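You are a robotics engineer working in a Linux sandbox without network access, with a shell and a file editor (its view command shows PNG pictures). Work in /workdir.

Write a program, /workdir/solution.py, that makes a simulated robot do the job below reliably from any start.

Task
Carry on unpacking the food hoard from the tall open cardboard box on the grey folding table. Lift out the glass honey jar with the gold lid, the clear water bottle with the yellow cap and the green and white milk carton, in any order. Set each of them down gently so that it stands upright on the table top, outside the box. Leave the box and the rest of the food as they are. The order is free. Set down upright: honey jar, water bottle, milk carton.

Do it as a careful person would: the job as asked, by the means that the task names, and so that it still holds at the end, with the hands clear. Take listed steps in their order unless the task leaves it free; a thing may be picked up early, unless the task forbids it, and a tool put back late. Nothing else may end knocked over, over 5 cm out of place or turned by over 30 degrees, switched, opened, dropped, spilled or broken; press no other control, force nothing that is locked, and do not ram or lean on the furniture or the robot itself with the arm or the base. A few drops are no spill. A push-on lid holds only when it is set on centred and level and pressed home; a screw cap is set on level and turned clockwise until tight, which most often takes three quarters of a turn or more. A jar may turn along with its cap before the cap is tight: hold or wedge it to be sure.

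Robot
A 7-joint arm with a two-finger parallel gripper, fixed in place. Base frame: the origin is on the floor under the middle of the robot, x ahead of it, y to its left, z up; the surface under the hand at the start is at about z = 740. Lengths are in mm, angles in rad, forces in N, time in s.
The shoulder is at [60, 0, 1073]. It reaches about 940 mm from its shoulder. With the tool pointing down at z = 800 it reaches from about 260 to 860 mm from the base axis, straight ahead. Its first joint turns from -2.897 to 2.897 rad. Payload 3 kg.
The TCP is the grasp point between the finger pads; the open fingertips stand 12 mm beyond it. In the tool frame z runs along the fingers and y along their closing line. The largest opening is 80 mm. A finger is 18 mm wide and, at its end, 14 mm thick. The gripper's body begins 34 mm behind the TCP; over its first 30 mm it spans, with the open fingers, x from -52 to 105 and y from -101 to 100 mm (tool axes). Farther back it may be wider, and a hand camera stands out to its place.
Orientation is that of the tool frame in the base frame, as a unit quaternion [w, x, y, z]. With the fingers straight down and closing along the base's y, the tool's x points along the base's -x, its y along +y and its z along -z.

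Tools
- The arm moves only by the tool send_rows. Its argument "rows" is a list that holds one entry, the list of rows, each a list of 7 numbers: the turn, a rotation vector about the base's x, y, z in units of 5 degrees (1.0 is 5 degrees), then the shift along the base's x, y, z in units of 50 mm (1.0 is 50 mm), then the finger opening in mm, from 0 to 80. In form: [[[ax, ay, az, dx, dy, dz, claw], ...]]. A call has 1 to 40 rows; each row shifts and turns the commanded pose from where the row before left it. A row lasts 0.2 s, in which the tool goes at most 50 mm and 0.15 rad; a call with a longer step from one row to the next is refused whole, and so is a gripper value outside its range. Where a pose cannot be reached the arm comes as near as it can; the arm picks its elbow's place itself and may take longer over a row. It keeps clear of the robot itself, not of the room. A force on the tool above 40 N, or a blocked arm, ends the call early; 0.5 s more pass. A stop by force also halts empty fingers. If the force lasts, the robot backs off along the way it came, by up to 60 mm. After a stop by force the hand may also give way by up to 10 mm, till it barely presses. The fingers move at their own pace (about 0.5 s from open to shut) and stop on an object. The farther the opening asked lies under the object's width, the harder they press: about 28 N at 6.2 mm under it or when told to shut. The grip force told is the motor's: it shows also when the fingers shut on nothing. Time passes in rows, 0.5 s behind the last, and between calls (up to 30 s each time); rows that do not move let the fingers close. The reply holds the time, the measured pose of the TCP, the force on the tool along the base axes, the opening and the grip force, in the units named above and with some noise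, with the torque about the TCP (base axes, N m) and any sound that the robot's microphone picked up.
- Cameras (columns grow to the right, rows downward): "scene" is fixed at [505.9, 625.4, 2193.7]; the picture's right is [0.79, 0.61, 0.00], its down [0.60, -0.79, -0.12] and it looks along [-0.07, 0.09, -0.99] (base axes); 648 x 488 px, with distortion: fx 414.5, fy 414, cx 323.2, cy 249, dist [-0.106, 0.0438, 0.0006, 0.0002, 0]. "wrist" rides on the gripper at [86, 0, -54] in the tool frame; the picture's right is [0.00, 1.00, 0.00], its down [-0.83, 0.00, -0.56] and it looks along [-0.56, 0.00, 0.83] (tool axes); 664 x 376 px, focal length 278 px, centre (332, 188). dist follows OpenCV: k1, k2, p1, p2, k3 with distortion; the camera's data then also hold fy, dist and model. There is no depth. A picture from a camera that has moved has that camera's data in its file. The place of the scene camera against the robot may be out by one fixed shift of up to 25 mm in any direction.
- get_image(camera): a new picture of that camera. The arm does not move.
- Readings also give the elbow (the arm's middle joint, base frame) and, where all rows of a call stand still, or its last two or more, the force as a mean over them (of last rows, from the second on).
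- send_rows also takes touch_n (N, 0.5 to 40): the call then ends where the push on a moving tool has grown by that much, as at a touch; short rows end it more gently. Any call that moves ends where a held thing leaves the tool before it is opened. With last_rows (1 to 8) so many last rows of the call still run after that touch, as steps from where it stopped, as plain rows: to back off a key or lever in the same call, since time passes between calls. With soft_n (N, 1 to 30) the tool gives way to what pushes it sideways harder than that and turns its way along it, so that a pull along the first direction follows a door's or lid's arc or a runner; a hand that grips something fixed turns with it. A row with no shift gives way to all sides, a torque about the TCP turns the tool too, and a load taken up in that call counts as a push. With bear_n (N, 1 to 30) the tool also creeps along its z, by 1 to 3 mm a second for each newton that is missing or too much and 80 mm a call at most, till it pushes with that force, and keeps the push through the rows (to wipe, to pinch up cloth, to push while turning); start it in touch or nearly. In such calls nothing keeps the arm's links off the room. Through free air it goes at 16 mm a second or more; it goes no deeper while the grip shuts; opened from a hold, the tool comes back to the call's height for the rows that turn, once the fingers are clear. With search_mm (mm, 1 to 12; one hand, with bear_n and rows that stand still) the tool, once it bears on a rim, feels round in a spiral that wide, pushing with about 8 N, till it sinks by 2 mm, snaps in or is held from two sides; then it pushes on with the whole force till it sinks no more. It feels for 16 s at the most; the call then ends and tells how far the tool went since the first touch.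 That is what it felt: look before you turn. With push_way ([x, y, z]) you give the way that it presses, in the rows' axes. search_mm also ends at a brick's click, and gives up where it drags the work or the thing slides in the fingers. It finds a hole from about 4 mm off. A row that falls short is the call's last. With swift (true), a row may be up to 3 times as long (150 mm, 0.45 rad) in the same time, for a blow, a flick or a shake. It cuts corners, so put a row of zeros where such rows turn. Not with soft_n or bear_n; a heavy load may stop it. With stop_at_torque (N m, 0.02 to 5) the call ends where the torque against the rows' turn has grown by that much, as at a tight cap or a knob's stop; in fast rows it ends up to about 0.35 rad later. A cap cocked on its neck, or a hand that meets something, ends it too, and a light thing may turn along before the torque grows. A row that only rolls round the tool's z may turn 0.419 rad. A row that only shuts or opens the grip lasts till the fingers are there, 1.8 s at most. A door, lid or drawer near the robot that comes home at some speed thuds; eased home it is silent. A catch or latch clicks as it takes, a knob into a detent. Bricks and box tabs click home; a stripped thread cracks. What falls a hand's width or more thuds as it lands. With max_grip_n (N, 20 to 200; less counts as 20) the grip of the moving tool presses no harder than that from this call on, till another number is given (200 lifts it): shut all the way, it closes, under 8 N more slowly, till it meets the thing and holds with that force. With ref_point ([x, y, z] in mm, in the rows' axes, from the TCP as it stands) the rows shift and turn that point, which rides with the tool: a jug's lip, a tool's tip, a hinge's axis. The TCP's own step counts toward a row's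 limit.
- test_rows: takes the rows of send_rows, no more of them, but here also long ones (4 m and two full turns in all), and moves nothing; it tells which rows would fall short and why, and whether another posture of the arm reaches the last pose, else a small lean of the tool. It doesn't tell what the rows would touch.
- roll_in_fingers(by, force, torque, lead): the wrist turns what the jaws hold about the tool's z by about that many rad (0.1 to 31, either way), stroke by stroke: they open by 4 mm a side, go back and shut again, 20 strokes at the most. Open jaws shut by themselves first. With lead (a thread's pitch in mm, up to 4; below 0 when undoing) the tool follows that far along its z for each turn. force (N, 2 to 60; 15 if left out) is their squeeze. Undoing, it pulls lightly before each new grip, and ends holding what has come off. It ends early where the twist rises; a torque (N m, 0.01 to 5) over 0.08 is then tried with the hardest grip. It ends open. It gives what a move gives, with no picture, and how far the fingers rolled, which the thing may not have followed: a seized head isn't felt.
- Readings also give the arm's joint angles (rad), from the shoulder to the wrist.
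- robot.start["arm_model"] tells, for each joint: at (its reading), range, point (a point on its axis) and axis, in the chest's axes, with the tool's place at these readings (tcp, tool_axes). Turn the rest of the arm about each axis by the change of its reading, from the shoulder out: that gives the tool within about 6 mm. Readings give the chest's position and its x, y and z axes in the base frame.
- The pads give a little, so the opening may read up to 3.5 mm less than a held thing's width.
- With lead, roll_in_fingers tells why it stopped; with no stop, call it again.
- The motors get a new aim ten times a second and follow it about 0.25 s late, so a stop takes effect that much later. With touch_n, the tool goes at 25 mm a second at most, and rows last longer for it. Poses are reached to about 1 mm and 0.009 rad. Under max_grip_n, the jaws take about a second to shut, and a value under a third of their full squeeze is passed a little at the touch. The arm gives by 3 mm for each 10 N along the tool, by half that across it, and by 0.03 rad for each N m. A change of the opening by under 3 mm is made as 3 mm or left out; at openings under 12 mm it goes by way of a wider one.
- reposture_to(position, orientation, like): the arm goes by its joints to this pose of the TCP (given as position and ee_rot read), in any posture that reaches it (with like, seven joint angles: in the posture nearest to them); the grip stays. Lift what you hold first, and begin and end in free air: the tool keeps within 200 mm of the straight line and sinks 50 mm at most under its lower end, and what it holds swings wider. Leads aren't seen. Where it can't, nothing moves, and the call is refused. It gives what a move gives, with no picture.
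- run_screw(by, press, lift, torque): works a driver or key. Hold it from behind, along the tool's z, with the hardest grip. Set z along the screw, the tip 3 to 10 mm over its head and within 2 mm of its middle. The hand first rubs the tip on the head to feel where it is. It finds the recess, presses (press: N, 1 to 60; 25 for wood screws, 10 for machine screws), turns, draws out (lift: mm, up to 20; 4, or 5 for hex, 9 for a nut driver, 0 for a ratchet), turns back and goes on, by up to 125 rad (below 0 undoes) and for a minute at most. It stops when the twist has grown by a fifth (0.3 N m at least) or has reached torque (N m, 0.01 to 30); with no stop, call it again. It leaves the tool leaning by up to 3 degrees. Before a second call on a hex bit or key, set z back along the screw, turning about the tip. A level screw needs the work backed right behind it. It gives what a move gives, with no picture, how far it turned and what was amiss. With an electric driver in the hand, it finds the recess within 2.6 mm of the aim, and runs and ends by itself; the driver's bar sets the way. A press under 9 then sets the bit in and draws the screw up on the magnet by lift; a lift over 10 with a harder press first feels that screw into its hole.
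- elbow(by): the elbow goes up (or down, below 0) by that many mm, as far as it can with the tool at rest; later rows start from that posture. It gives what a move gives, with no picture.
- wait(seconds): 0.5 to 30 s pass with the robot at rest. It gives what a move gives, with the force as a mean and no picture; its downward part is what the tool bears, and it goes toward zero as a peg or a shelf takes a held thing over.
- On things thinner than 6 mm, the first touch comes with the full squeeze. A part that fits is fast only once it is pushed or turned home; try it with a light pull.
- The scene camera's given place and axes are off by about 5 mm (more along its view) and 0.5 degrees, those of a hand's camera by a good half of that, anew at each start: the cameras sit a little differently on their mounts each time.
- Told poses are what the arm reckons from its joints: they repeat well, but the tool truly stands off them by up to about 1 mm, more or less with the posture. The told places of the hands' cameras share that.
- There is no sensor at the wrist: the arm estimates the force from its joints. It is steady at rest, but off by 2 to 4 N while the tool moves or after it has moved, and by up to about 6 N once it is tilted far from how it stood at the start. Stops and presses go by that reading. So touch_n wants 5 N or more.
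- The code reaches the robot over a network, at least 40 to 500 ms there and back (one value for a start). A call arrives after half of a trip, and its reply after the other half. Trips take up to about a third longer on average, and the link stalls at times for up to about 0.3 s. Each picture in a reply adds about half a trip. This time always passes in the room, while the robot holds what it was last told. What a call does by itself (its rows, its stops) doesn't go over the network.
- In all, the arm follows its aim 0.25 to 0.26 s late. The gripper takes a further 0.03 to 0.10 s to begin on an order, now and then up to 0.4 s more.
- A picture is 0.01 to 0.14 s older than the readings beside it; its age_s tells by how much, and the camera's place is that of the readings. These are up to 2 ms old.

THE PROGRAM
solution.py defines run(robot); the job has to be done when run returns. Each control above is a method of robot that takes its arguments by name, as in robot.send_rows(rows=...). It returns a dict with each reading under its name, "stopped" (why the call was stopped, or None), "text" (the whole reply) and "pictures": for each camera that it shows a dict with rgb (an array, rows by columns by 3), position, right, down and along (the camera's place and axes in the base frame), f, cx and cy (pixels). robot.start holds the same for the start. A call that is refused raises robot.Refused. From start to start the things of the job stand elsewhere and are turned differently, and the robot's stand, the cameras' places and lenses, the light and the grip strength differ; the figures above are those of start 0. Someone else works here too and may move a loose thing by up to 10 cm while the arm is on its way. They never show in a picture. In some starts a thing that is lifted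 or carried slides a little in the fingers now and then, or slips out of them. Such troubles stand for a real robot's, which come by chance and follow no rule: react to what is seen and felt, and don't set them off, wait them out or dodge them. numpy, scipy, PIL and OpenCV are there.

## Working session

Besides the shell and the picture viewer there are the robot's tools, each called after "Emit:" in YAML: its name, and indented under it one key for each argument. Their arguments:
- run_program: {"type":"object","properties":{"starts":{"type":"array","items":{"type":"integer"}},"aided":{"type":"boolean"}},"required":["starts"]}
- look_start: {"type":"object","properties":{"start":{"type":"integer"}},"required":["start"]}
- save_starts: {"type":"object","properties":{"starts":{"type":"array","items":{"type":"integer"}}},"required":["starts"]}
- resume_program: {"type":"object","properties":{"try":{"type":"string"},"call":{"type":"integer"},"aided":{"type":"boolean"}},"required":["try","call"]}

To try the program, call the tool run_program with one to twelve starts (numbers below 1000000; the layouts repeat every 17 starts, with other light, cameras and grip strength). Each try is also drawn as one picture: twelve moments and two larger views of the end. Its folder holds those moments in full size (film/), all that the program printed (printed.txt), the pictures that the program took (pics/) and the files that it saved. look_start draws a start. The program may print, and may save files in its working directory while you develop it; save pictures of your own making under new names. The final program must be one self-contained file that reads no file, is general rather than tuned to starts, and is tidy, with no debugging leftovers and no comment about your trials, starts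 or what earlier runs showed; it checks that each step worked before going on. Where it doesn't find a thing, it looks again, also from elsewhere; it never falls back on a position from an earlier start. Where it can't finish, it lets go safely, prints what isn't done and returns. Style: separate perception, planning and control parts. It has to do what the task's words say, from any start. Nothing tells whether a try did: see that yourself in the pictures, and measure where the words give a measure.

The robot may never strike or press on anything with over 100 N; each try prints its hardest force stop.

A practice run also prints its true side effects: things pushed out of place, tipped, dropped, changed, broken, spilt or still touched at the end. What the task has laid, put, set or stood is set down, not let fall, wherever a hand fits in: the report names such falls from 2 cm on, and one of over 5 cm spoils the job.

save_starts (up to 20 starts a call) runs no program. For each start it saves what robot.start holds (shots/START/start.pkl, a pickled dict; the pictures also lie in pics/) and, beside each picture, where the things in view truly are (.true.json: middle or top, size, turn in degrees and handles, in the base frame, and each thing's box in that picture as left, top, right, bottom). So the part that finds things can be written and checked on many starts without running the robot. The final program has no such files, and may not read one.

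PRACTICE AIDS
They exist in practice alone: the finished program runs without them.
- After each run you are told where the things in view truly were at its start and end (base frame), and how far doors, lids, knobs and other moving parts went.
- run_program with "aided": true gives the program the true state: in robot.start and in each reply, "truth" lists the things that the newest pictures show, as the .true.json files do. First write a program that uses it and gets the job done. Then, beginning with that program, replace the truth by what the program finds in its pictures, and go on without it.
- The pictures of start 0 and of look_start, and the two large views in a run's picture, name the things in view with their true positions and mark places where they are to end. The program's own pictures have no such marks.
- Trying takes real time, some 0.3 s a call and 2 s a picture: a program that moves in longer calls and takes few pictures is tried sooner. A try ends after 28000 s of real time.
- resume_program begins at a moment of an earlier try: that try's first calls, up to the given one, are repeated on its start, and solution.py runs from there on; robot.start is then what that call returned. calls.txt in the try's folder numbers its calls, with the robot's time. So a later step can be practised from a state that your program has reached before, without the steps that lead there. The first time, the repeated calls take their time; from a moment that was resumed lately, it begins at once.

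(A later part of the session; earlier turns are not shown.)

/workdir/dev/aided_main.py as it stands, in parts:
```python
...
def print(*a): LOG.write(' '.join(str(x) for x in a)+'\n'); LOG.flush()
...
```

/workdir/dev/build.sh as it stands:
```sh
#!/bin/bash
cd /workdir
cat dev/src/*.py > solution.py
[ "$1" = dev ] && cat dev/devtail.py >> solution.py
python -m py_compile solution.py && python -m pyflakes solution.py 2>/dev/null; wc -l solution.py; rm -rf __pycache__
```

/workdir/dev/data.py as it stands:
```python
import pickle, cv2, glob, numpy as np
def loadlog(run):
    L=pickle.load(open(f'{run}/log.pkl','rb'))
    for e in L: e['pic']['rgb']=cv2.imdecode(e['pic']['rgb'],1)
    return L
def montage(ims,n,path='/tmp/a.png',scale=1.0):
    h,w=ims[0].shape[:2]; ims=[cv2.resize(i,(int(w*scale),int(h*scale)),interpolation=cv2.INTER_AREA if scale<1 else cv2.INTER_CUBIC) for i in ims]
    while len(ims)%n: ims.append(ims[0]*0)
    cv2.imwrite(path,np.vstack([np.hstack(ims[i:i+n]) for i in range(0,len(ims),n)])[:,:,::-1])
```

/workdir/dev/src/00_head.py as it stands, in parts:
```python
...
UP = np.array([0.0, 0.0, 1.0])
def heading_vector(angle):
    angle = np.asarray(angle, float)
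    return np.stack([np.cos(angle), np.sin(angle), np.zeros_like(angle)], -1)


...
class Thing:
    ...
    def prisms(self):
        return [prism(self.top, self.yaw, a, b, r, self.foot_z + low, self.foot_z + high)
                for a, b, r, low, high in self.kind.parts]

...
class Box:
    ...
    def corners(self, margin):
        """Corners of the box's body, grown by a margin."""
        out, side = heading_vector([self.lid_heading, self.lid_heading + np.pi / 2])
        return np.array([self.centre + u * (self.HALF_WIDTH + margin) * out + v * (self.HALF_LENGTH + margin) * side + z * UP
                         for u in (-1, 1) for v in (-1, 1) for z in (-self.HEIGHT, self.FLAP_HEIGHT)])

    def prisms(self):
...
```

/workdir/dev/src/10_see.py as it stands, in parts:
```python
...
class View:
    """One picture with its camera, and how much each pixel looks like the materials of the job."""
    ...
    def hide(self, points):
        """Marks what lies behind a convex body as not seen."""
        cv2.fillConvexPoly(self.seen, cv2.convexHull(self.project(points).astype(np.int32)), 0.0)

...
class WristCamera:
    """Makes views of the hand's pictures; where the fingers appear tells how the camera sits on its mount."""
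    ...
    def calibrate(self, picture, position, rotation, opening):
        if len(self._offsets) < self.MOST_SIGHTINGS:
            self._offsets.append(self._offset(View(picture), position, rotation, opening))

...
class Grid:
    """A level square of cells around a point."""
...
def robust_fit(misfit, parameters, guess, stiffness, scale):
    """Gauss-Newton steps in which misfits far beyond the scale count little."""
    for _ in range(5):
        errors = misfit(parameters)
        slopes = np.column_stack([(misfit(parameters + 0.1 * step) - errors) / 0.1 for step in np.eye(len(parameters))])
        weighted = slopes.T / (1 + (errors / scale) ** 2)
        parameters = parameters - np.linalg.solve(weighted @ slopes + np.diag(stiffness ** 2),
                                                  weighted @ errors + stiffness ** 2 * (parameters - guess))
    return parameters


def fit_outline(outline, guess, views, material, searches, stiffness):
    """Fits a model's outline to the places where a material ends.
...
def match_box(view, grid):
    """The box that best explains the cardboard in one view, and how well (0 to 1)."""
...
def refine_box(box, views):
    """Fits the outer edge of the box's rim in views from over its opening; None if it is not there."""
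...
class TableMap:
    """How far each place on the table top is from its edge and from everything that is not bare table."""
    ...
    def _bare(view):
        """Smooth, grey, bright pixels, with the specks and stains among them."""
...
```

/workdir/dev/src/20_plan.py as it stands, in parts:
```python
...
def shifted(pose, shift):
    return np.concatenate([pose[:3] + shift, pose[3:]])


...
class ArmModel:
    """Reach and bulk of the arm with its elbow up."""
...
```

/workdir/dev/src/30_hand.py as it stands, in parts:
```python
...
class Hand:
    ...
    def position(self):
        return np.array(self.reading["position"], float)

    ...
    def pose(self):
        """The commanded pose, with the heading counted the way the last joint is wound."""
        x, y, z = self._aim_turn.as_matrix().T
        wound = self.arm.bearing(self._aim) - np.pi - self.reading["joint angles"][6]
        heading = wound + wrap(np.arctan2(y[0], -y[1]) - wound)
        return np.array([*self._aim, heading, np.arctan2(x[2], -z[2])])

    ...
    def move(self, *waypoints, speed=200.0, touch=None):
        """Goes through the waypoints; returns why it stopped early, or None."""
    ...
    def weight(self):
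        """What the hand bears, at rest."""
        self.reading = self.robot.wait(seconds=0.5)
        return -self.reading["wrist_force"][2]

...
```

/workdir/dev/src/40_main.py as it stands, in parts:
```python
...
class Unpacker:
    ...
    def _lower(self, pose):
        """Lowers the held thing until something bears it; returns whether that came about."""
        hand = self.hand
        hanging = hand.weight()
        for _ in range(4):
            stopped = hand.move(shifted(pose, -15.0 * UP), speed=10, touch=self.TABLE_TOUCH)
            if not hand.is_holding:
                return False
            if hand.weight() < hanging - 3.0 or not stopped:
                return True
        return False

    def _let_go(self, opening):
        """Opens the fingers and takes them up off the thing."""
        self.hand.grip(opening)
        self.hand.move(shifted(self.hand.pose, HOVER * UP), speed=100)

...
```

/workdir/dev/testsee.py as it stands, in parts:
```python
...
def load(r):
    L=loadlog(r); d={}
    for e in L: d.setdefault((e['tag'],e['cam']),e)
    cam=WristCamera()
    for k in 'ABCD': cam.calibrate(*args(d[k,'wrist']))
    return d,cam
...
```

View /workdir/runs/011_start0/film.png

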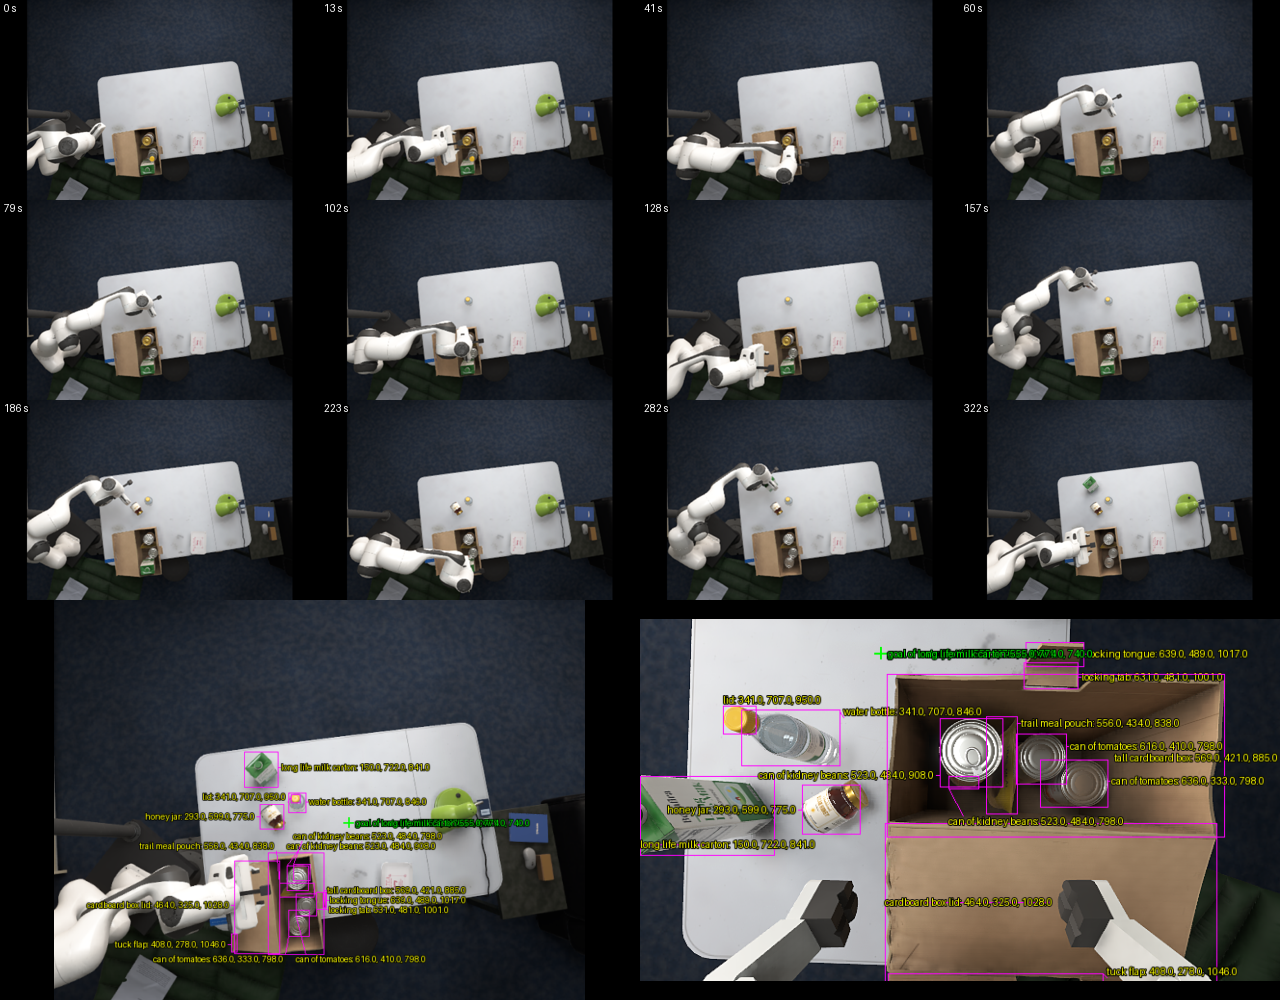

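```bash
cd /workdir; python - <<'E'
s=open('dev/src/40_main.py').read()
old=s[s.index('        hanging = hand.weight()'):s.index('    def _let_go')]
new='''        for _ in range(5):
            before = hand.position[2]
            hand.move(shifted(pose, -15.0 * UP), speed=10, touch=self.TABLE_TOUCH)
            if not hand.is_holding:
                return False
            if hand.position[2] < pose[2] + 4.0 or hand.position[2] > before - 1.5:
                return True
        return False

'''
s=s.replace(old,new)
open('dev/src/40_main.py','w').write(s)
E
dev/build.sh dev
cat > dev/brief.sh <<'E'
#!/bin/bash
# condensed logs
for d in "$@"; do echo "== $d"; grep -E "^SURVEY|^HANDLE|NOT THERE|left the tool|heard|fell short|Traceback|Error|blocked|above 40|END" $d/log.txt | sed -E 's/stopped in row [0-9]+: //; s/; the commanded pose is//' | cut -c1-190; done
E
chmod +x dev/brief.sh
```

```text
1281 solution.py
```

Emit:
run_program:
  starts: [1,3,5,8,10,13]
  aided: true

```text
start 1: the program ran to its end; ended at 232 s after 123 calls; force stops 0; side effects: none; picture: runs/012_start1/film.png
truly, at the start (base frame, mm): honey jar middle [642.0, 589.0, 1011.0], turned -135.0 degrees; folding table top [590.0, 739.0, 740.0], turned -135.0 degrees; water bottle middle [739.0, 520.0, 960.0], turned -135.0 degrees; long life milk carton middle [759.0, 443.0, 955.0], turned -135.0 degrees
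truly, at the end (base frame, mm): honey jar middle [414.0, 758.0, 788.0], turned -115.0 degrees; folding table top [590.0, 739.0, 740.0], turned -135.0 degrees; water bottle middle [293.0, 693.0, 846.0], turned -100.0 degrees; long life milk carton middle [372.0, 352.0, 841.0], turned -132.0 degrees; cardboard box lid middle [587.0, 435.0, 1028.0], turned to 180.5 degrees (shut 0.0, open 180.0); tuck flap middle [531.0, 388.0, 1046.0], turned to 3.0 degrees (shut 0.0, open 90.0); locking tongue middle [762.0, 600.0, 1017.0], turned to -6.0 degrees (shut 0.0, open 60.0); locking tab middle [754.0, 591.0, 1001.0], turned to -0.1 degrees (shut 0.0, open 90.0); can of kidney beans middle [645.0, 594.0, 908.0], turned -25.0 degrees; tall cardboard box middle [691.0, 532.0, 885.0], turned -135.0 degrees; trail meal pouch middle [679.0, 545.0, 838.0], turned -135.0 degrees; lid middle [372.0, 352.0, 941.0], turned -132.0 degrees; lid middle [293.0, 693.0, 950.0], turned -100.0 degrees; can of tomatoes middle [739.0, 521.0, 798.0], turned -135.0 degrees; can of tomatoes middle [759.0, 443.0, 798.0], turned -135.0 degrees; lid middle [414.0, 758.0, 832.0], turned -115.0 degrees
truly, parts that move: cardboard box lid turns from 0 (shut) to 180 (open) degrees: 180.1 at the start, 180.1 to 180.5 on the way, 180.5 at the end; tuck flap turns from 0 (shut) to 90 (open) degrees: 3 at the start, 3 to 3 on the way, 3 at the end; locking tongue turns from 0 (shut) to 60 (open) degrees: -6 at the start, -6 to -6 on the way, -6 at the end; locking tab turns from 0 (shut) to 90 (open) degrees: -0 at the start, -0.1 to -0 on the way, -0.1 at the end
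Done: the honey jar, the water bottle and the milk carton stand on the table.

start 3: the program ran to its end; ended at 134 s after 63 calls; force stops 0; side effects: none; picture: runs/012_start3/film.png
truly, at the start (base frame, mm): honey jar middle [225.0, -812.0, 1011.0], turned 0.0 degrees; folding table top [160.0, -955.0, 740.0], turned 0.0 degrees; water bottle middle [205.0, -695.0, 960.0], turned 0.0 degrees; long life milk carton middle [245.0, -627.0, 955.0], turned 0.0 degrees
truly, at the end (base frame, mm): honey jar middle [-10.0, -677.0, 788.0], turned -18.0 degrees; folding table top [160.0, -955.0, 740.0], turned 0.0 degrees; water bottle middle [12.0, -816.0, 846.0], turned -16.0 degrees; long life milk carton middle [245.0, -627.0, 955.0], turned 0.0 degrees; locking tongue middle [132.0, -735.0, 1017.0], turned to -6.0 degrees (shut 0.0, open 60.0); locking tab middle [144.0, -735.0, 1001.0], turned to -0.0 degrees (shut 0.0, open 90.0); cardboard box lid middle [372.0, -742.0, 1028.0], turned to 180.2 degrees (shut 0.0, open 180.0); tuck flap middle [445.0, -749.0, 1047.0], turned to 3.0 degrees (shut 0.0, open 90.0); can of kidney beans middle [219.0, -813.0, 908.0], turned 110.0 degrees; lid middle [12.0, -816.0, 950.0], turned -16.0 degrees; tall cardboard box middle [230.0, -737.0, 885.0], turned 0.0 degrees; trail meal pouch middle [230.0, -755.0, 838.0], turned 0.0 degrees; can of tomatoes middle [204.0, -696.0, 798.0], turned 0.0 degrees; can of tomatoes middle [245.0, -626.0, 798.0], turned 0.0 degrees; lid middle [-10.0, -677.0, 832.0], turned -18.0 degrees
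truly, parts that move: cardboard box lid turns from 0 (shut) to 180 (open) degrees: 180.1 at the start, 180.1 to 180.2 on the way, 180.2 at the end; locking tongue turns from 0 (shut) to 60 (open) degrees: -6 at the start, -6 to -6 on the way, -6 at the end; tuck flap turns from 0 (shut) to 90 (open) degrees: 3 at the start, 3 to 3 on the way, 3 at the end; locking tab turns from 0 (shut) to 90 (open) degrees: -0 at the start, -0 to -0 on the way, -0 at the end; lamp shade turns from -50 (shut) to 40 (open) degrees: 0 at the start, 0 to 0 on the way, 0 at the end; lamp gooseneck turns from -70 (shut) to 70 (open) degrees: -0 at the start, -0 to -0 on the way, -0 at the end; lamp neck turns from -35 (shut) to 30 (open) degrees: 0.2 at the start, 0.2 to 0.2 on the way, 0.2 at the end
Not done: not seen upright on the table: milk carton.

start 5: the program ran to its end; ended at 233 s after 120 calls; force stops 0; side effects: none; picture: runs/012_start5/film.png
truly, at the start (base frame, mm): honey jar middle [411.0, 587.0, 1011.0], turned -135.0 degrees; folding table top [590.0, 739.0, 740.0], turned -135.0 degrees; water bottle middle [508.0, 518.0, 960.0], turned -135.0 degrees; long life milk carton middle [528.0, 441.0, 955.0], turned -135.0 degrees; tuck flap middle [300.0, 386.0, 1047.0], turned to 3.0 degrees (shut 0.0, open 90.0); lid middle [528.0, 441.0, 1054.0], turned -135.0 degrees; cardboard box lid middle [356.0, 433.0, 1029.0], turned to 180.1 degrees (shut 0.0, open 180.0); lid middle [508.0, 518.0, 1063.0], turned -135.0 degrees; lid middle [411.0, 587.0, 1056.0], turned -135.0 degrees
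truly, at the end (base frame, mm): honey jar middle [41.0, 550.0, 788.0], turned -103.0 degrees; folding table top [590.0, 739.0, 740.0], turned -135.0 degrees; water bottle middle [179.0, 677.0, 846.0], turned -118.0 degrees; long life milk carton middle [282.0, 790.0, 841.0], turned -106.0 degrees; lid middle [179.0, 677.0, 950.0], turned -118.0 degrees; lid middle [282.0, 790.0, 941.0], turned -106.0 degrees; tuck flap middle [300.0, 386.0, 1047.0], turned to 3.0 degrees (shut 0.0, open 90.0); cardboard box lid middle [356.0, 433.0, 1028.0], turned to 180.4 degrees (shut 0.0, open 180.0); lid middle [41.0, 550.0, 832.0], turned -103.0 degrees; can of kidney beans middle [414.0, 592.0, 908.0], turned -25.0 degrees; locking tab middle [523.0, 589.0, 1001.0], turned to -0.1 degrees (shut 0.0, open 90.0); locking tongue middle [531.0, 597.0, 1017.0], turned to -6.0 degrees (shut 0.0, open 60.0)
truly, parts that move: tuck flap turns from 0 (shut) to 90 (open) degrees: 3 at the start, 3 to 3 on the way, 3 at the end; cardboard box lid turns from 0 (shut) to 180 (open) degrees: 180.1 at the start, 180.1 to 180.4 on the way, 180.4 at the end; locking tongue turns from 0 (shut) to 60 (open) degrees: -6 at the start, -6 to -6 on the way, -6 at the end; locking tab turns from 0 (shut) to 90 (open) degrees: -0 at the start, -0.1 to -0 on the way, -0.1 at the end
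Done: the honey jar, the water bottle and the milk carton stand on the table.

start 8: the program ran to its end; ended at 197 s after 113 calls; force stops 0; side effects: none; picture: runs/012_start8/film.png
truly, at the start (base frame, mm): honey jar middle [438.0, 560.0, 1011.0], turned -135.0 degrees; folding table top [555.0, 774.0, 740.0], turned -135.0 degrees; water bottle middle [534.0, 491.0, 960.0], turned -135.0 degrees; long life milk carton middle [555.0, 414.0, 955.0], turned -135.0 degrees; tuck flap middle [326.0, 360.0, 1047.0], turned to 3.0 degrees (shut 0.0, open 90.0); cardboard box lid middle [383.0, 406.0, 1029.0], turned to 180.1 degrees (shut 0.0, open 180.0); lid middle [438.0, 560.0, 1056.0], turned -135.0 degrees; lid middle [555.0, 414.0, 1054.0], turned -135.0 degrees; lid middle [534.0, 491.0, 1063.0], turned -135.0 degrees
truly, at the end (base frame, mm): honey jar middle [147.0, 723.0, 788.0], turned -168.0 degrees; folding table top [555.0, 774.0, 740.0], turned -135.0 degrees; water bottle middle [282.0, 772.0, 846.0], turned -110.0 degrees; long life milk carton middle [545.0, 425.0, 955.0], turned -135.0 degrees; tuck flap middle [326.0, 359.0, 1047.0], turned to 3.0 degrees (shut 0.0, open 90.0); cardboard box lid middle [383.0, 406.0, 1028.0], turned to 180.3 degrees (shut 0.0, open 180.0); lid middle [545.0, 425.0, 1054.0], turned -135.0 degrees; locking tab middle [549.0, 562.0, 1001.0], turned to -0.0 degrees (shut 0.0, open 90.0); locking tongue middle [558.0, 571.0, 1017.0], turned to -6.0 degrees (shut 0.0, open 60.0); can of kidney beans middle [441.0, 565.0, 908.0], turned -25.0 degrees; tall cardboard box middle [487.0, 503.0, 885.0], turned -135.0 degrees; lid middle [282.0, 772.0, 950.0], turned -110.0 degrees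; trail meal pouch middle [474.0, 516.0, 838.0], turned -135.0 degrees; can of kidney beans middle [441.0, 565.0, 798.0], turned -95.0 degrees; can of tomatoes middle [534.0, 492.0, 798.0], turned -135.0 degrees
truly, parts that move: tuck flap turns from 0 (shut) to 90 (open) degrees: 3 at the start, 3 to 3 on the way, 3 at the end; cardboard box lid turns from 0 (shut) to 180 (open) degrees: 180.1 at the start, 180.1 to 180.3 on the way, 180.3 at the end; locking tongue turns from 0 (shut) to 60 (open) degrees: -6 at the start, -6 to -6 on the way, -6 at the end; locking tab turns from 0 (shut) to 90 (open) degrees: -0 at the start, -0 to -0 on the way, -0 at the end
Not done: not seen upright on the table: water bottle, milk carton.

start 10: the program ran to its end; ended at 220 s after 113 calls; force stops 0; side effects: none; picture: runs/012_start10/film.png
truly, at the start (base frame, mm): honey jar middle [655.0, 90.0, 1011.0], turned 180.0 degrees; folding table top [890.0, 155.0, 740.0], turned 180.0 degrees; water bottle middle [675.0, -27.0, 960.0], turned 180.0 degrees; long life milk carton middle [635.0, -96.0, 955.0], turned 180.0 degrees; tuck flap middle [435.0, 27.0, 1047.0], turned to 3.0 degrees (shut 0.0, open 90.0); cardboard box lid middle [508.0, 20.0, 1029.0], turned to 180.1 degrees (shut 0.0, open 180.0); lid middle [635.0, -96.0, 1054.0], turned 180.0 degrees; lid middle [675.0, -27.0, 1063.0], turned 180.0 degrees; lid middle [655.0, 90.0, 1056.0], turned 180.0 degrees; locking tab middle [736.0, 13.0, 1001.0], turned to -0.0 degrees (shut 0.0, open 90.0); locking tongue middle [748.0, 13.0, 1017.0], turned to -6.0 degrees (shut 0.0, open 60.0)
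truly, at the end (base frame, mm): honey jar middle [691.0, 395.0, 788.0], turned -161.0 degrees; folding table top [890.0, 155.0, 740.0], turned 180.0 degrees; water bottle middle [822.0, 260.0, 846.0], turned -178.0 degrees; long life milk carton middle [511.0, 333.0, 841.0], turned -143.0 degrees; cardboard box lid middle [508.0, 20.0, 1028.0], turned to 180.6 degrees (shut 0.0, open 180.0); locking tongue middle [748.0, 13.0, 1017.0], turned to -6.0 degrees (shut 0.0, open 60.0); locking tab middle [736.0, 13.0, 1001.0], turned to -0.1 degrees (shut 0.0, open 90.0); tuck flap middle [435.0, 27.0, 1046.0], turned to 3.0 degrees (shut 0.0, open 90.0); can of kidney beans middle [662.0, 91.0, 908.0], turned -70.0 degrees; tall cardboard box middle [650.0, 15.0, 885.0], turned 180.0 degrees; trail meal pouch middle [650.0, 33.0, 838.0], turned 180.0 degrees; can of tomatoes middle [635.0, -96.0, 798.0], turned 180.0 degrees; can of tomatoes middle [676.0, -27.0, 798.0], turned 180.0 degrees; can of kidney beans middle [662.0, 91.0, 798.0], turned -140.0 degrees
truly, parts that move: tuck flap turns from 0 (shut) to 90 (open) degrees: 3 at the start, 3 to 3 on the way, 3 at the end; cardboard box lid turns from 0 (shut) to 180 (open) degrees: 180.1 at the start, 180.1 to 180.6 on the way, 180.6 at the end; locking tab turns from 0 (shut) to 90 (open) degrees: -0 at the start, -0.1 to -0 on the way, -0.1 at the end; locking tongue turns from 0 (shut) to 60 (open) degrees: -6 at the start, -6 to -6 on the way, -6 at the end
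Done: the honey jar, the water bottle and the milk carton stand on the table.

start 13: the program ran to its end; ended at 570 s after 244 calls; force stops 0; side effects: none; picture: runs/012_start13/film.png
truly, at the start (base frame, mm): honey jar middle [501.0, 448.0, 1011.0], turned -135.0 degrees; folding table top [590.0, 739.0, 740.0], turned -135.0 degrees; water bottle middle [598.0, 380.0, 960.0], turned -135.0 degrees; long life milk carton middle [619.0, 303.0, 955.0], turned -135.0 degrees; lid middle [501.0, 448.0, 1056.0], turned -135.0 degrees; tuck flap middle [390.0, 248.0, 1047.0], turned to 3.0 degrees (shut 0.0, open 90.0); cardboard box lid middle [447.0, 295.0, 1029.0], turned to 180.1 degrees (shut 0.0, open 180.0); lid middle [598.0, 380.0, 1063.0], turned -135.0 degrees; lid middle [619.0, 303.0, 1054.0], turned -135.0 degrees; locking tongue middle [622.0, 459.0, 1017.0], turned to -6.0 degrees (shut 0.0, open 60.0); locking tab middle [613.0, 450.0, 1001.0], turned to -0.0 degrees (shut 0.0, open 90.0); can of kidney beans middle [505.0, 453.0, 908.0], turned -25.0 degrees
truly, at the end (base frame, mm): honey jar middle [309.0, 714.0, 788.0], turned -95.0 degrees; folding table top [590.0, 739.0, 740.0], turned -135.0 degrees; water bottle middle [173.0, 711.0, 846.0], turned -178.0 degrees; long life milk carton middle [639.0, 285.0, 955.0], turned -135.0 degrees; cardboard box lid middle [458.0, 284.0, 1022.0], turned to 185.3 degrees (shut 0.0, open 180.0); tuck flap middle [401.0, 236.0, 1034.0], turned to 3.2 degrees (shut 0.0, open 90.0); locking tongue middle [633.0, 448.0, 1017.0], turned to -6.0 degrees (shut 0.0, open 60.0); locking tab middle [624.0, 440.0, 1001.0], turned to -0.6 degrees (shut 0.0, open 90.0);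 lid middle [639.0, 285.0, 1054.0], turned -135.0 degrees; can of kidney beans middle [515.0, 442.0, 908.0], turned -25.0 degrees; tall cardboard box middle [562.0, 380.0, 885.0], turned -135.0 degrees; trail meal pouch middle [549.0, 394.0, 838.0], turned -135.0 degrees; can of tomatoes middle [609.0, 369.0, 798.0], turned -135.0 degrees; can of tomatoes middle [630.0, 292.0, 798.0], turned -135.0 degrees
truly, parts that move: tuck flap turns from 0 (shut) to 90 (open) degrees: 3 at the start, 3 to 3.2 on the way, 3.2 at the end; cardboard box lid turns from 0 (shut) to 180 (open) degrees: 180.1 at the start, 180.1 to 185.3 on the way, 185.3 at the end; locking tongue turns from 0 (shut) to 60 (open) degrees: -6 at the start, -6 to -6 on the way, -6 at the end; locking tab turns from 0 (shut) to 90 (open) degrees: -0 at the start, -0.6 to -0 on the way, -0.6 at the end
The milk carton did not get to its place; looking again.
The milk carton did not get to its place; looking again.
The milk carton did not get to its place; looking again.
The milk carton did not get to its place; looking again.
The milk carton did not get to its place; looking again.
The milk carton did not get to its place; looking again.
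The milk carton did not get to its place; looking again.
Not done: not seen upright on the table: milk carton.
```

```bash
cd /workdir; dev/brief.sh runs/012_start{1,3,5,8,10}; grep -A200 "HANDLE milk" runs/012_start13/log.txt | head -48 | cut -c1-200
```

```text
== runs/012_start1
SURVEY t32 ('in', ['jar [-1.2  0.4 -1.5]', 'bot [-1.2  0.8 -0.4]', 'car [-0.  -0.5 -0.7]'], 'out', [], 4)
HANDLE honey jar [ 639.9  588.5 1040.2] h 0 lean 25 open 80.0 short 7.0 rim False place [411.2 751.5 818.7] merit 32
SURVEY t87 ('in', ['bot [-1.   0.5 -0.4]', 'car [-0.1 -0.6 -0.6]'], 'out', ['jar [-0.8  0.2 -2. ]'], 4)
HANDLE water bottle [ 736.3  519.2 1053.8] h 0 lean 45 open 42.0 short 5.0 rim False place [290.8 691.4 941.1] merit 29
SURVEY t139 ('in', ['car [ 0.1 -0.7 -1.1]'], 'out', ['jar [-1.1  0.4 -3.4]', 'bot [-1.6  0.3 -2.8]'], 4)
HANDLE milk carton [ 757.8  441.  1046.2] h 13 lean 40 open 80.0 short 19.0 rim True place [270.8 531.6 934.3] merit 32
SURVEY t179 ('in', ['car [-0.1 -1.1 -0.4]'], 'out', ['jar [-1.2 -0.2 -2.5]', 'bot [-1.3  0.  -2.6]'], 4)
HANDLE milk carton [ 746.7  451.7 1032. ] h 12 lean 35 open 72.0 short 4.0 rim False place [370.8 351.3 919.5] merit 30
SURVEY t232 ('in', [], 'out', ['jar [-0.7  0.4 -3.4]', 'bot [-1.5 -0.2 -2.9]', 'car [0.3 0.4 1.1]'], 4)
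END t 231.6
== runs/012_start3
SURVEY t26 ('in', ['jar [-1.2 -1.6  3.9]', 'bot [-1.8 -1.9  1.2]', 'car [-1.8 -0.   1.4]'], 'out', [], 2)
HANDLE honey jar [ 223.5 -812.3 1045.6] h 0 lean 25 open 80.0 short 7.0 rim False place [-130.9 -717.8  818.7] merit 14
SURVEY t86 ('in', ['bot [-1.9 -2.2  1.4]', 'car [-1.4 -0.1  1. ]'], 'out', ['jar [-2.  -2.6 -1.4]'], 2)
HANDLE water bottle [ 203.  -696.7 1051.3] h 0 lean 10 open 55.0 short 0.0 rim False place [ -30.9 -797.9  937. ] merit 35
SURVEY t134 ('in', ['car [-1.6 -0.4  1.7]'], 'out', ['jar [-2.  -2.4 -1.9]', 'bot [-2.3 -2.4 -0.6]'], 2)
END t 133.5
== runs/012_start5
SURVEY t30 ('in', ['jar [ 1.   0.2 -0.5]', 'bot [ 0.8  0.5 -0. ]', 'car [1.3 0.4 1.2]'], 'out', [], 3)
HANDLE water bottle [ 508.6  518.3 1050. ] h 0 lean 5 open 42.0 short 0.0 rim False place [141.8 670.5 937. ] merit 44
SURVEY t84 ('in', ['jar [ 0.8  0.3 -1.1]', 'car [1.5 0.3 0.3]'], 'out', ['bot [-1.4 -0.7 11.2]'], 3)
HANDLE honey jar [ 411.8  587.3 1033.9] h 0 lean 0 open 80.0 short 0.0 rim False place [ 41.7 550.5 812. ] merit 44
SURVEY t139 ('in', ['car [1.4 0.1 0.8]'], 'out', ['jar [ 3.4  1.9 -2.4]', 'bot [ 1.7  0.9 -0.9]'], 3)
HANDLE milk carton [ 528.7  440.4 1044.6] h 2 lean 20 open 80.0 short 15.0 rim True place [301.6 810.5 930.8] merit 20
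SURVEY t177 ('in', ['car [ 0.9 -0.2  0.5]'], 'out', ['jar [ 3.4  2.2 -0.3]', 'bot [ 4.   2.8 -7.4]'], 3)
HANDLE milk carton [ 518.6  450.4 1032.4] h 1 lean 10 open 72.0 short 3.0 rim False place [281.6 790.4 919. ] merit 16
SURVEY t233 ('in', [], 'out', ['jar [3.5 2.6 0.9]', 'bot [ 1.4  1.  -0.3]', 'car [ 3.7  1.1 -2.6]'], 3)
END t 233.2
== runs/012_start8
SURVEY t32 ('in', ['jar [ 0.4  0.4 -0.2]', 'bot [1.1 0.4 0.1]', 'car [ 0.5 -0.5 -0.1]'], 'out', [], 3)
HANDLE honey jar [ 438.4  560.4 1034.8] h -30 lean 0 open 80.0 short 0.0 rim False place [148.  722.9 812. ] merit 48
SURVEY t88 ('in', ['bot [1.2 0.4 0.5]', 'car [ 0.9 -0.1  0.2]'], 'out', ['jar [ 1.2  1.4 -4.1]'], 3)
HANDLE water bottle [ 535.   491.2 1050.4] h 0 lean 5 open 42.0 short 0.0 rim False place [287.9 763.  937. ] merit 46
SURVEY t141 ('in', ['car [ 0.7 -0.5 -0.4]'], 'out', ['jar [ 1.2  1.1 -4.9]', 'bot [ 2.6  0.4 -3. ]'], 3)
HANDLE milk carton [ 555.7  413.5 1042.6] h 5 lean 0 open 80.0 short 14.0 rim True place [ 27.9 602.9 930. ] merit 39
SURVEY t196 ('in', ['car [1.2 0.  0.6]'], 'out', ['jar [ 2.   1.9 -1. ]'], 3)
END t 196.3
== runs/012_start10
SURVEY t28 ('in', ['jar [ 1.9  1.5 -1.1]', 'bot [ 1.2  0.5 -0.4]', 'car [ 0.8  0.2 -0.2]'], 'out', [], 3)
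HANDLE honey jar [ 656.9   91.5 1033.9] h 0 lean 0 open 80.0 short 0.0 rim False place [691.4 395.3 812. ] merit 49
SURVEY t84 ('in', ['bot [ 1.2  0.5 -0.6]', 'car [ 0.9  0.2 -0.2]'], 'out', ['jar [ 2.   1.6 -1.3]'], 3)
HANDLE water bottle [ 675.7  -26.5 1050.4] h 0 lean 10 open 42.0 short 1.0 rim False place [791.2 295.5 938. ] merit 44
SURVEY t132 ('in', ['car [ 0.9 -0.2 -0.4]'], 'out', ['jar [ 2.   1.8 -1.6]', 'bot [ 1.6  0.8 -2.2]'], 3)
HANDLE milk carton [ 635.9  -96.2 1043.6] h 9 lean 0 open 80.0 short 15.0 rim True place [511.3 335.4 931. ] merit 40
SURVEY t170 ('in', ['car [1.  0.3 0. ]'], 'out', ['jar [ 1.9  1.5 -1.2]', 'bot [ 1.5  0.9 -2.1]'], 3)
HANDLE milk carton [ 636.   -85.7 1044. ] h 8 lean 0 open 80.0 short 15.0 rim True place [511.4 335.3 931. ] merit 40
SURVEY t220 ('in', [], 'out', ['jar [ 1.9  1.4 -0.4]', 'bot [ 1.8  0.8 -2.4]', 'car [ 0.8  0.2 -0. ]'], 3)
END t 220.2
HANDLE milk carton [ 619.1  303.1 1042.8] h 17 lean 0 open 80.0 short 14.0 rim True place [250.5 552.5 930. ] merit 41
  68 take rows t168 [618.9, 303.8, 1112.8] o 79.6 g 0.2 F [0.4, -0.1, 1.7]  car rel [   0   -1 -158] foot 853 tilt 0 
  70 take rows t170 [619.3, 303.3, 1091.3] o 79.6 g 0.1 F [0.1, 0.1, 2.4]  car rel [   0    0 -136] foot 853 tilt 0 
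  71 take rows t175 [619.1, 302.9, 1042.0] o 79.6 g 0.0 F [-0.8, -0.5, 2.9]  car rel [  0   0 -87] foot 853 tilt 0 stopped in row 21: the force on the tool changed by as much as was ask
  72 take rows t177 [618.8, 303.4, 1042.5] o 79.6 g 0.1 F [-1.0, -0.3, 1.8]  car rel [  0   0 -88] foot 853 tilt 0 
  73 take rows t179 [619.0, 303.3, 1043.1] o 59.2 g 25.8 F [-1.6, -0.8, 0.6]  car rel [  0   0 -88] foot 853 tilt 0 
  74 ease rows t180 [618.8, 303.3, 1044.2] o 59.2 g 26.3 F [-1.6, -1.0, -4.6]  car rel [  0   0 -88] foot 855 tilt 0 
  75 ease rows t183 [628.0, 294.2, 1046.9] o 59.2 g 25.6 F [-2.8, 2.3, 1.0]  car rel [ -3   0 -92] foot 853 tilt 1 stopped in row 8: the force on the tool changed by as much as was aske
  76 ease rows t184 [627.6, 294.6, 1046.7] o 59.2 g 25.7 F [-2.6, 2.1, 6.5]  car rel [ -2  -1 -92] foot 853 tilt 1 
  77 let_go rows t186 [627.4, 294.6, 1046.7] o 80.1 g 0.0 F [-0.7, 0.6, 0.0]  car rel [ -3   1 -92] foot 853 tilt 0 
  78 let_go rows t189 [627.7, 293.7, 1113.3] o 80.1 g 0.2 F [-1.0, 0.2, -0.1]  car rel [  -4    2 -158] foot 853 tilt 0 
SURVEY t209 ('in', ['car [0.  0.6 0.5]'], 'out', ['jar [-1.4  2.9 -0.4]', 'bot [-1.8  2.6 -2.6]'], 3)
HANDLE milk carton [ 624.   296.6 1030.5] h 17 lean 0 open 80.0 short 1.0 rim False place [250.7 552.1 917. ] merit 42
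  91 take rows t214 [623.8, 297.0, 1100.2] o 80.1 g 0.1 F [-0.8, -0.4, 0.9]  car rel [   0   -1 -145] foot 853 tilt 0 
  93 take rows t217 [623.4, 297.0, 1078.7] o 80.1 g 0.1 F [-1.3, 0.0, 0.2]  car rel [   1   -1 -124] foot 853 tilt 0 
  94 take rows t222 [623.8, 296.5, 1029.8] o 80.1 g 0.0 F [0.1, 0.2, 0.5]  car rel [  0   0 -75] foot 853 tilt 0 
  95 take rows t228 [624.6, 295.1, 1030.0] o 62.7 g 25.3 F [2.2, -2.1, -0.4]  car rel [ -2   1 -75] foot 854 tilt 0 
  96 lift rows t230 [622.7, 297.7, 1034.3] o 62.7 g 25.7 F [-2.2, 1.7, -19.0]  car rel [ -3   1 -74] foot 858 tilt 1 
  97  rows t232 [624.1, 295.9, 1034.9] o 62.7 g 25.6 F [-2.9, 2.4, -18.8]  car rel [ -1   1 -74] foot 859 tilt 0 
  98 lower rows t234 [627.5, 292.7, 1030.1] o 62.7 g 25.4 F [-6.1, -0.2, -3.1]  car rel [ -2   1 -74] foot 854 tilt 0 stopped in row 8: the force on the tool changed by as much as was aske
  99 let_go rows t236 [626.9, 292.7, 1030.6] o 79.6 g 0.0 F [-0.8, -0.1, 0.4]  car rel [ -1   2 -76] foot 853 tilt 0 
  100 let_go rows t238 [627.1, 293.1, 1101.2] o 79.6 g 0.1 F [-0.5, -0.6, -0.2]  car rel [  -1    2 -146] foot 853 tilt 0 
SURVEY t259 ('in', ['car [0.4 0.3 0.3]'], 'out', ['jar [-2.1  2.5 -0.9]', 'bot [-2.1  2.5 -2.1]'], 3)
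HANDLE milk carton [ 626.4  295.3 1030.3] h 17 lean 0 open 80.0 short 1.0 rim False place [250.2 552.8 917. ] merit 42
  113 take rows t265 [626.5, 296.0, 1099.8] o 79.6 g 0.1 F [-0.6, -0.1, 1.7]  car rel [   0   -1 -145] foot 853 tilt 0 
  115 take rows t268 [626.8, 295.0, 1077.9] o 79.6 g 0.0 F [-1.3, -0.7, 1.9]  car rel [  -1    0 -123] foot 853 tilt 0 
  116 take rows t273 [626.5, 295.1, 1029.4] o 79.6 g 0.1 F [0.2, 0.5, 1.5]  car rel [  0   0 -74] foot 853 tilt 0 
  117 take rows t279 [627.1, 294.1, 1029.3] o 62.7 g 26.2 F [0.5, -2.3, 1.0]  car rel [ -1   1 -74] foot 853 tilt 0 
  118 lift rows t281 [625.0, 296.5, 1033.6] o 62.7 g 26.1 F [-1.5, 1.9, -19.9]  car rel [ -2   2 -75] foot 857 tilt 1 
  119  rows t283 [627.3, 295.5, 1034.5] o 62.7 g 26.2 F [-1.9, 2.7, -19.9]  car rel [ -1   0 -74] foot 858 tilt 0 
  120 lower rows t286 [630.4, 291.6, 1029.4] o 62.7 g 26.3 F [-4.7, -0.3, -5.6]  car rel [ -1   1 -74] foot 853 tilt 0 stopped in row 12: the force on the tool changed by as much as was ask
  121 let_go rows t288 [630.5, 291.7, 1029.5] o 79.6 g 0.2 F [-0.6, 0.7, 0.0]  car rel [ -2   1 -74] foot 853 tilt 0 
  122 let_go rows t290 [629.9, 291.9, 1099.0] o 79.6 g 0.1 F [-0.7, 0.4, -1.1]  car rel [  -1    1 -144] foot 853 tilt 0 
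SURVEY t311 ('in', ['car [-0.2  0.8  0.2]'], 'out', ['jar [-2.2  2.1  2.7]', 'bot [-3.   2.3  0.2]'], 3)
HANDLE milk carton [ 628.8  293.8 1030.2] h 18 lean 0 open 80.0 short 1.0 rim False place [252.1 551.1 917. ] merit 42
  135 take rows t317 [628.5, 293.3, 1100.2] o 79.6 g 0.1 F [-1.0, -0.1, 1.1]  car rel [   0    0 -145] foot 853 tilt 0 
  137 take rows t319 [628.4, 294.0, 1078.5] o 79.6 g 0.1 F [-0.1, 0.0, 2.0]  car rel [   1   -1 -124] foot 853 tilt 0 
  138 take rows t324 [628.6, 293.7, 1029.4] o 79.6 g 0.0 F [-0.6, 0.3, 1.6]  car rel [  0  -1 -74] foot 853 tilt 0 
  139 take rows t331 [629.2, 292.8, 1029.4] o 62.7 g 25.8 F [-0.2, -1.9, 1.3]  car rel [ -1   1 -74] foot 853 tilt 0 
  140 lift rows t333 [627.3, 295.7, 1033.8] o 62.7 g 26.1 F [-1.9, 2.0, -19.6]  car rel [ -2   1 -74] foot 858 tilt 1 
  141  rows t334 [629.5, 293.1, 1034.5] o 62.7 g 26.1 F [-2.6, 2.5, -18.8]  car rel [ -2   1 -74] foot 859 tilt 0 
  142 lower rows t336 [632.6, 290.2, 1029.4] o 62.7 g 26.2 F [-0.2, -4.5, -7.3]  car rel [ -2   1 -74] foot 854 tilt 0 stopped in row 7: the force on the tool changed by as much as was aske
  143 let_go rows t339 [632.6, 290.2, 1029.5] o 79.6 g 0.1 F [-0.1, 0.1, 1.3]  car rel [ -2   2 -74] foot 853 tilt 0 
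  144 let_go rows t341 [630.1, 292.0, 1101.4] o 79.6 g 0.1 F [-0.6, -0.3, -0.1]  car rel [   1    0 -146] foot 853 tilt 0 
SURVEY t362 ('in', ['car [ 0.3  0.2 -0. ]'], 'out', ['jar [-2.1  1.6  4.6]', 'bot [-2.2  2.9 -3.2]'], 3)
HANDLE milk carton [ 631.3  292.2 1030. ] h 18 lean 0 open 80.0 short 1.0 rim False place [254.5 549.5 917. ] merit 42
  157 take rows t367 [631.3, 292.2, 1100.0] o 79.6 g 0.0 F [-0.5, -0.4, 1.4]  car rel [   0    0 -145] foot 853 tilt 0 
  159 take rows t370 [631.6, 292.3, 1078.5] o 79.6 g 0.1 F [0.1, 0.1, 2.1]  car rel [  -1    0 -124] foot 853 tilt 0 
```

```bash
cd /workdir; cat > dev/replay.py <<'E'
import sys, time, glob
sys.path.insert(0,'dev')
from data import *
exec(''.join(open(f).read() for f in sorted(glob.glob('dev/src/*.py'))+['dev/truthstub.py']))
np.set_printoptions(suppress=True, precision=1, linewidth=200)
def args(e):
    w,x,y,z=e['ee_rot']; return e['pic'],np.array(e['position']),Rotation.from_quat([x,y,z,w]),e['opening']
class Run:
    def __init__(s,r):
        s.L=loadlog(r); s.cam=WristCamera(); s.name=r
        for e in [e for e in s.L if e['cam']=='wrist' and e['opening']>78][:3]: s.cam.calibrate(*args(e))
        n=int(r.split('start')[-1]); s.start=pickle.load(open(f'shots/{n%17}/start.pkl','rb')); s.arm=ArmModel(s.start)
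        s.rounds=[]; prev=None
        for e in s.L:
            if e['tag']=='table_views' and prev!='table_views': s.rounds.append([])
            if s.rounds: s.rounds[-1].append(e)
            prev=e['tag']
    def view(s,e): return s.cam.view(*args(e)) if e['cam']=='wrist' else View(e['pic'])
    def scene(s,i):
        R=s.rounds[i]; bv=[s.view(e) for e in R if e['tag'].startswith('survey_box') and e['cam']=='wrist'][:3]
        rough,_=match_box(bv[0],Grid(bv[0].position,400,8)); box=refine_box(rough,bv)
        tv=[s.view(e) for e in R if e['tag']=='table_views']
        for v in tv: v.hide(box.corners(0))
        return box,bv,tv
def showmap(tm,box,things=(),pts=()):
    im=np.dstack([np.clip(tm.room*2.5+40*(tm.room>0),0,255)]*3).astype(np.uint8)
    q=lambda p:tuple(np.rint((np.array(p[:2])-tm.grid.xy[0,0])/tm.grid.cell).astype(int).tolist())
    for P in box.prisms()+[p for t in things for p in t.prisms()]:
        x,y,yaw,a,b,r,_,_=P; c=[np.array([x,y])+u*(a+r)*heading_vector(yaw)[:2]+v*(b+r)*heading_vector(yaw+np.pi/2)[:2] for u,v in ((1,1),(1,-1),(-1,-1),(-1,1))]
        cv2.polylines(im,[np.array([q(p) for p in c])],True,(255,160,0))
    cv2.circle(im,q([60,0]),3,(255,0,0),-1)
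    for p in pts: cv2.circle(im,q(p),2,(255,0,255),-1)
    return im[::-1].copy()
E
cat > /tmp/v.py <<'E'
import sys; sys.path.insert(0,'dev')
from replay import *
ims=[]
for r,i in [('runs/012_start3',0),('runs/012_start3',2),('runs/012_start8',3)]:
    R=Run(r); box,bv,tv=R.scene(i); print([e['tag'] for e in R.rounds[i]])
    for v in tv[:2] if '3' in r[-1] else tv:
        im=np.clip(v.rgb,0,255).astype(np.uint8); b=TableMap._bare(v)>0.5; im[~b]=(im[~b]*0.6+[100,0,0]).astype(np.uint8); ims.append(im)
    m=np.zeros_like(ims[0]); m[:,:376]=showmap(TableMap(tv,box.centre),box)[12:388,12:388]
    if len(ims)%3: ims.append(m)
montage(ims,3,scale=0.9)
E
python /tmp/v.py; grep -A12 "HANDLE milk" runs/012_start10/log.txt | head -12 | cut -c1-200
```

```text
HANDLE milk carton [ 635.9  -96.2 1043.6] h 9 lean 0 open 80.0 short 15.0 rim True place [511.3 335.4 931. ] merit 40
  67 take rows t137 [635.6, -97.0, 1114.4] o 80.0 g 0.0 F [0.3, -1.7, 0.6]  car rel [  -1    1 -159] foot 853 tilt 0 
  69 take rows t138 [635.8, -96.6, 1091.2] o 80.0 g 0.0 F [0.4, -0.2, -0.2]  car rel [  -1    1 -136] foot 853 tilt 0 
  70 take rows t143 [635.8, -96.5, 1042.4] o 80.0 g 0.0 F [-1.2, -0.6, 0.3]  car rel [ -1   0 -87] foot 853 tilt 0 stopped in row 21: the force on the tool changed by as much as was ask
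  71 take rows t144 [635.9, -96.6, 1043.5] o 80.0 g 0.0 F [-0.7, -1.1, -1.2]  car rel [ -1   1 -88] foot 853 tilt 0 
  72 take rows t146 [635.9, -96.4, 1043.6] o 58.9 g 34.5 F [-0.5, -0.8, -0.9]  car rel [ -1   0 -89] foot 853 tilt 0 
  73 ease rows t147 [635.7, -96.3, 1044.8] o 58.9 g 34.8 F [-0.2, -0.9, -6.0]  car rel [ -1   0 -89] foot 855 tilt 0 
  74 ease rows t150 [636.0, -81.4, 1047.5] o 58.9 g 35.2 F [0.5, -2.4, 2.2]  car rel [ -1  -2 -92] foot 853 tilt 1 
  75 ease rows t151 [636.3, -81.9, 1047.4] o 58.9 g 35.3 F [-1.7, -2.4, 7.5]  car rel [  0  -2 -92] foot 853 tilt 1 
  76 let_go rows t153 [636.2, -81.9, 1047.4] o 80.0 g 0.1 F [-0.9, -0.3, -1.0]  car rel [ -1  -4 -92] foot 853 tilt 0 
  77 let_go rows t155 [635.5, -80.8, 1113.4] o 80.0 g 0.0 F [-0.3, -1.6, -1.1]  car rel [   0   -5 -158] foot 853 tilt 0 
SURVEY t170 ('in', ['car [1.  0.3 0. ]'], 'out', ['jar [ 1.9  1.5 -1.2]', 'bot [ 1.5  0.9 -2.1]'], 3)Traceback (most recent call last):
  File "/tmp/v.py", line 5, in <module>
    R=Run(r); box,bv,tv=R.scene(i); print([e['tag'] for e in R.rounds[i]])
                        ~~~~~~~^^^
  File "/workdir/dev/replay.py", line 20, in scene
    R=s.rounds[i]; bv=[s.view(e) for e in R if e['tag'].startswith('survey_box') and e['cam']=='wrist'][:3]
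      ~~~~~~~~^^^
IndexError: list index out of range
```

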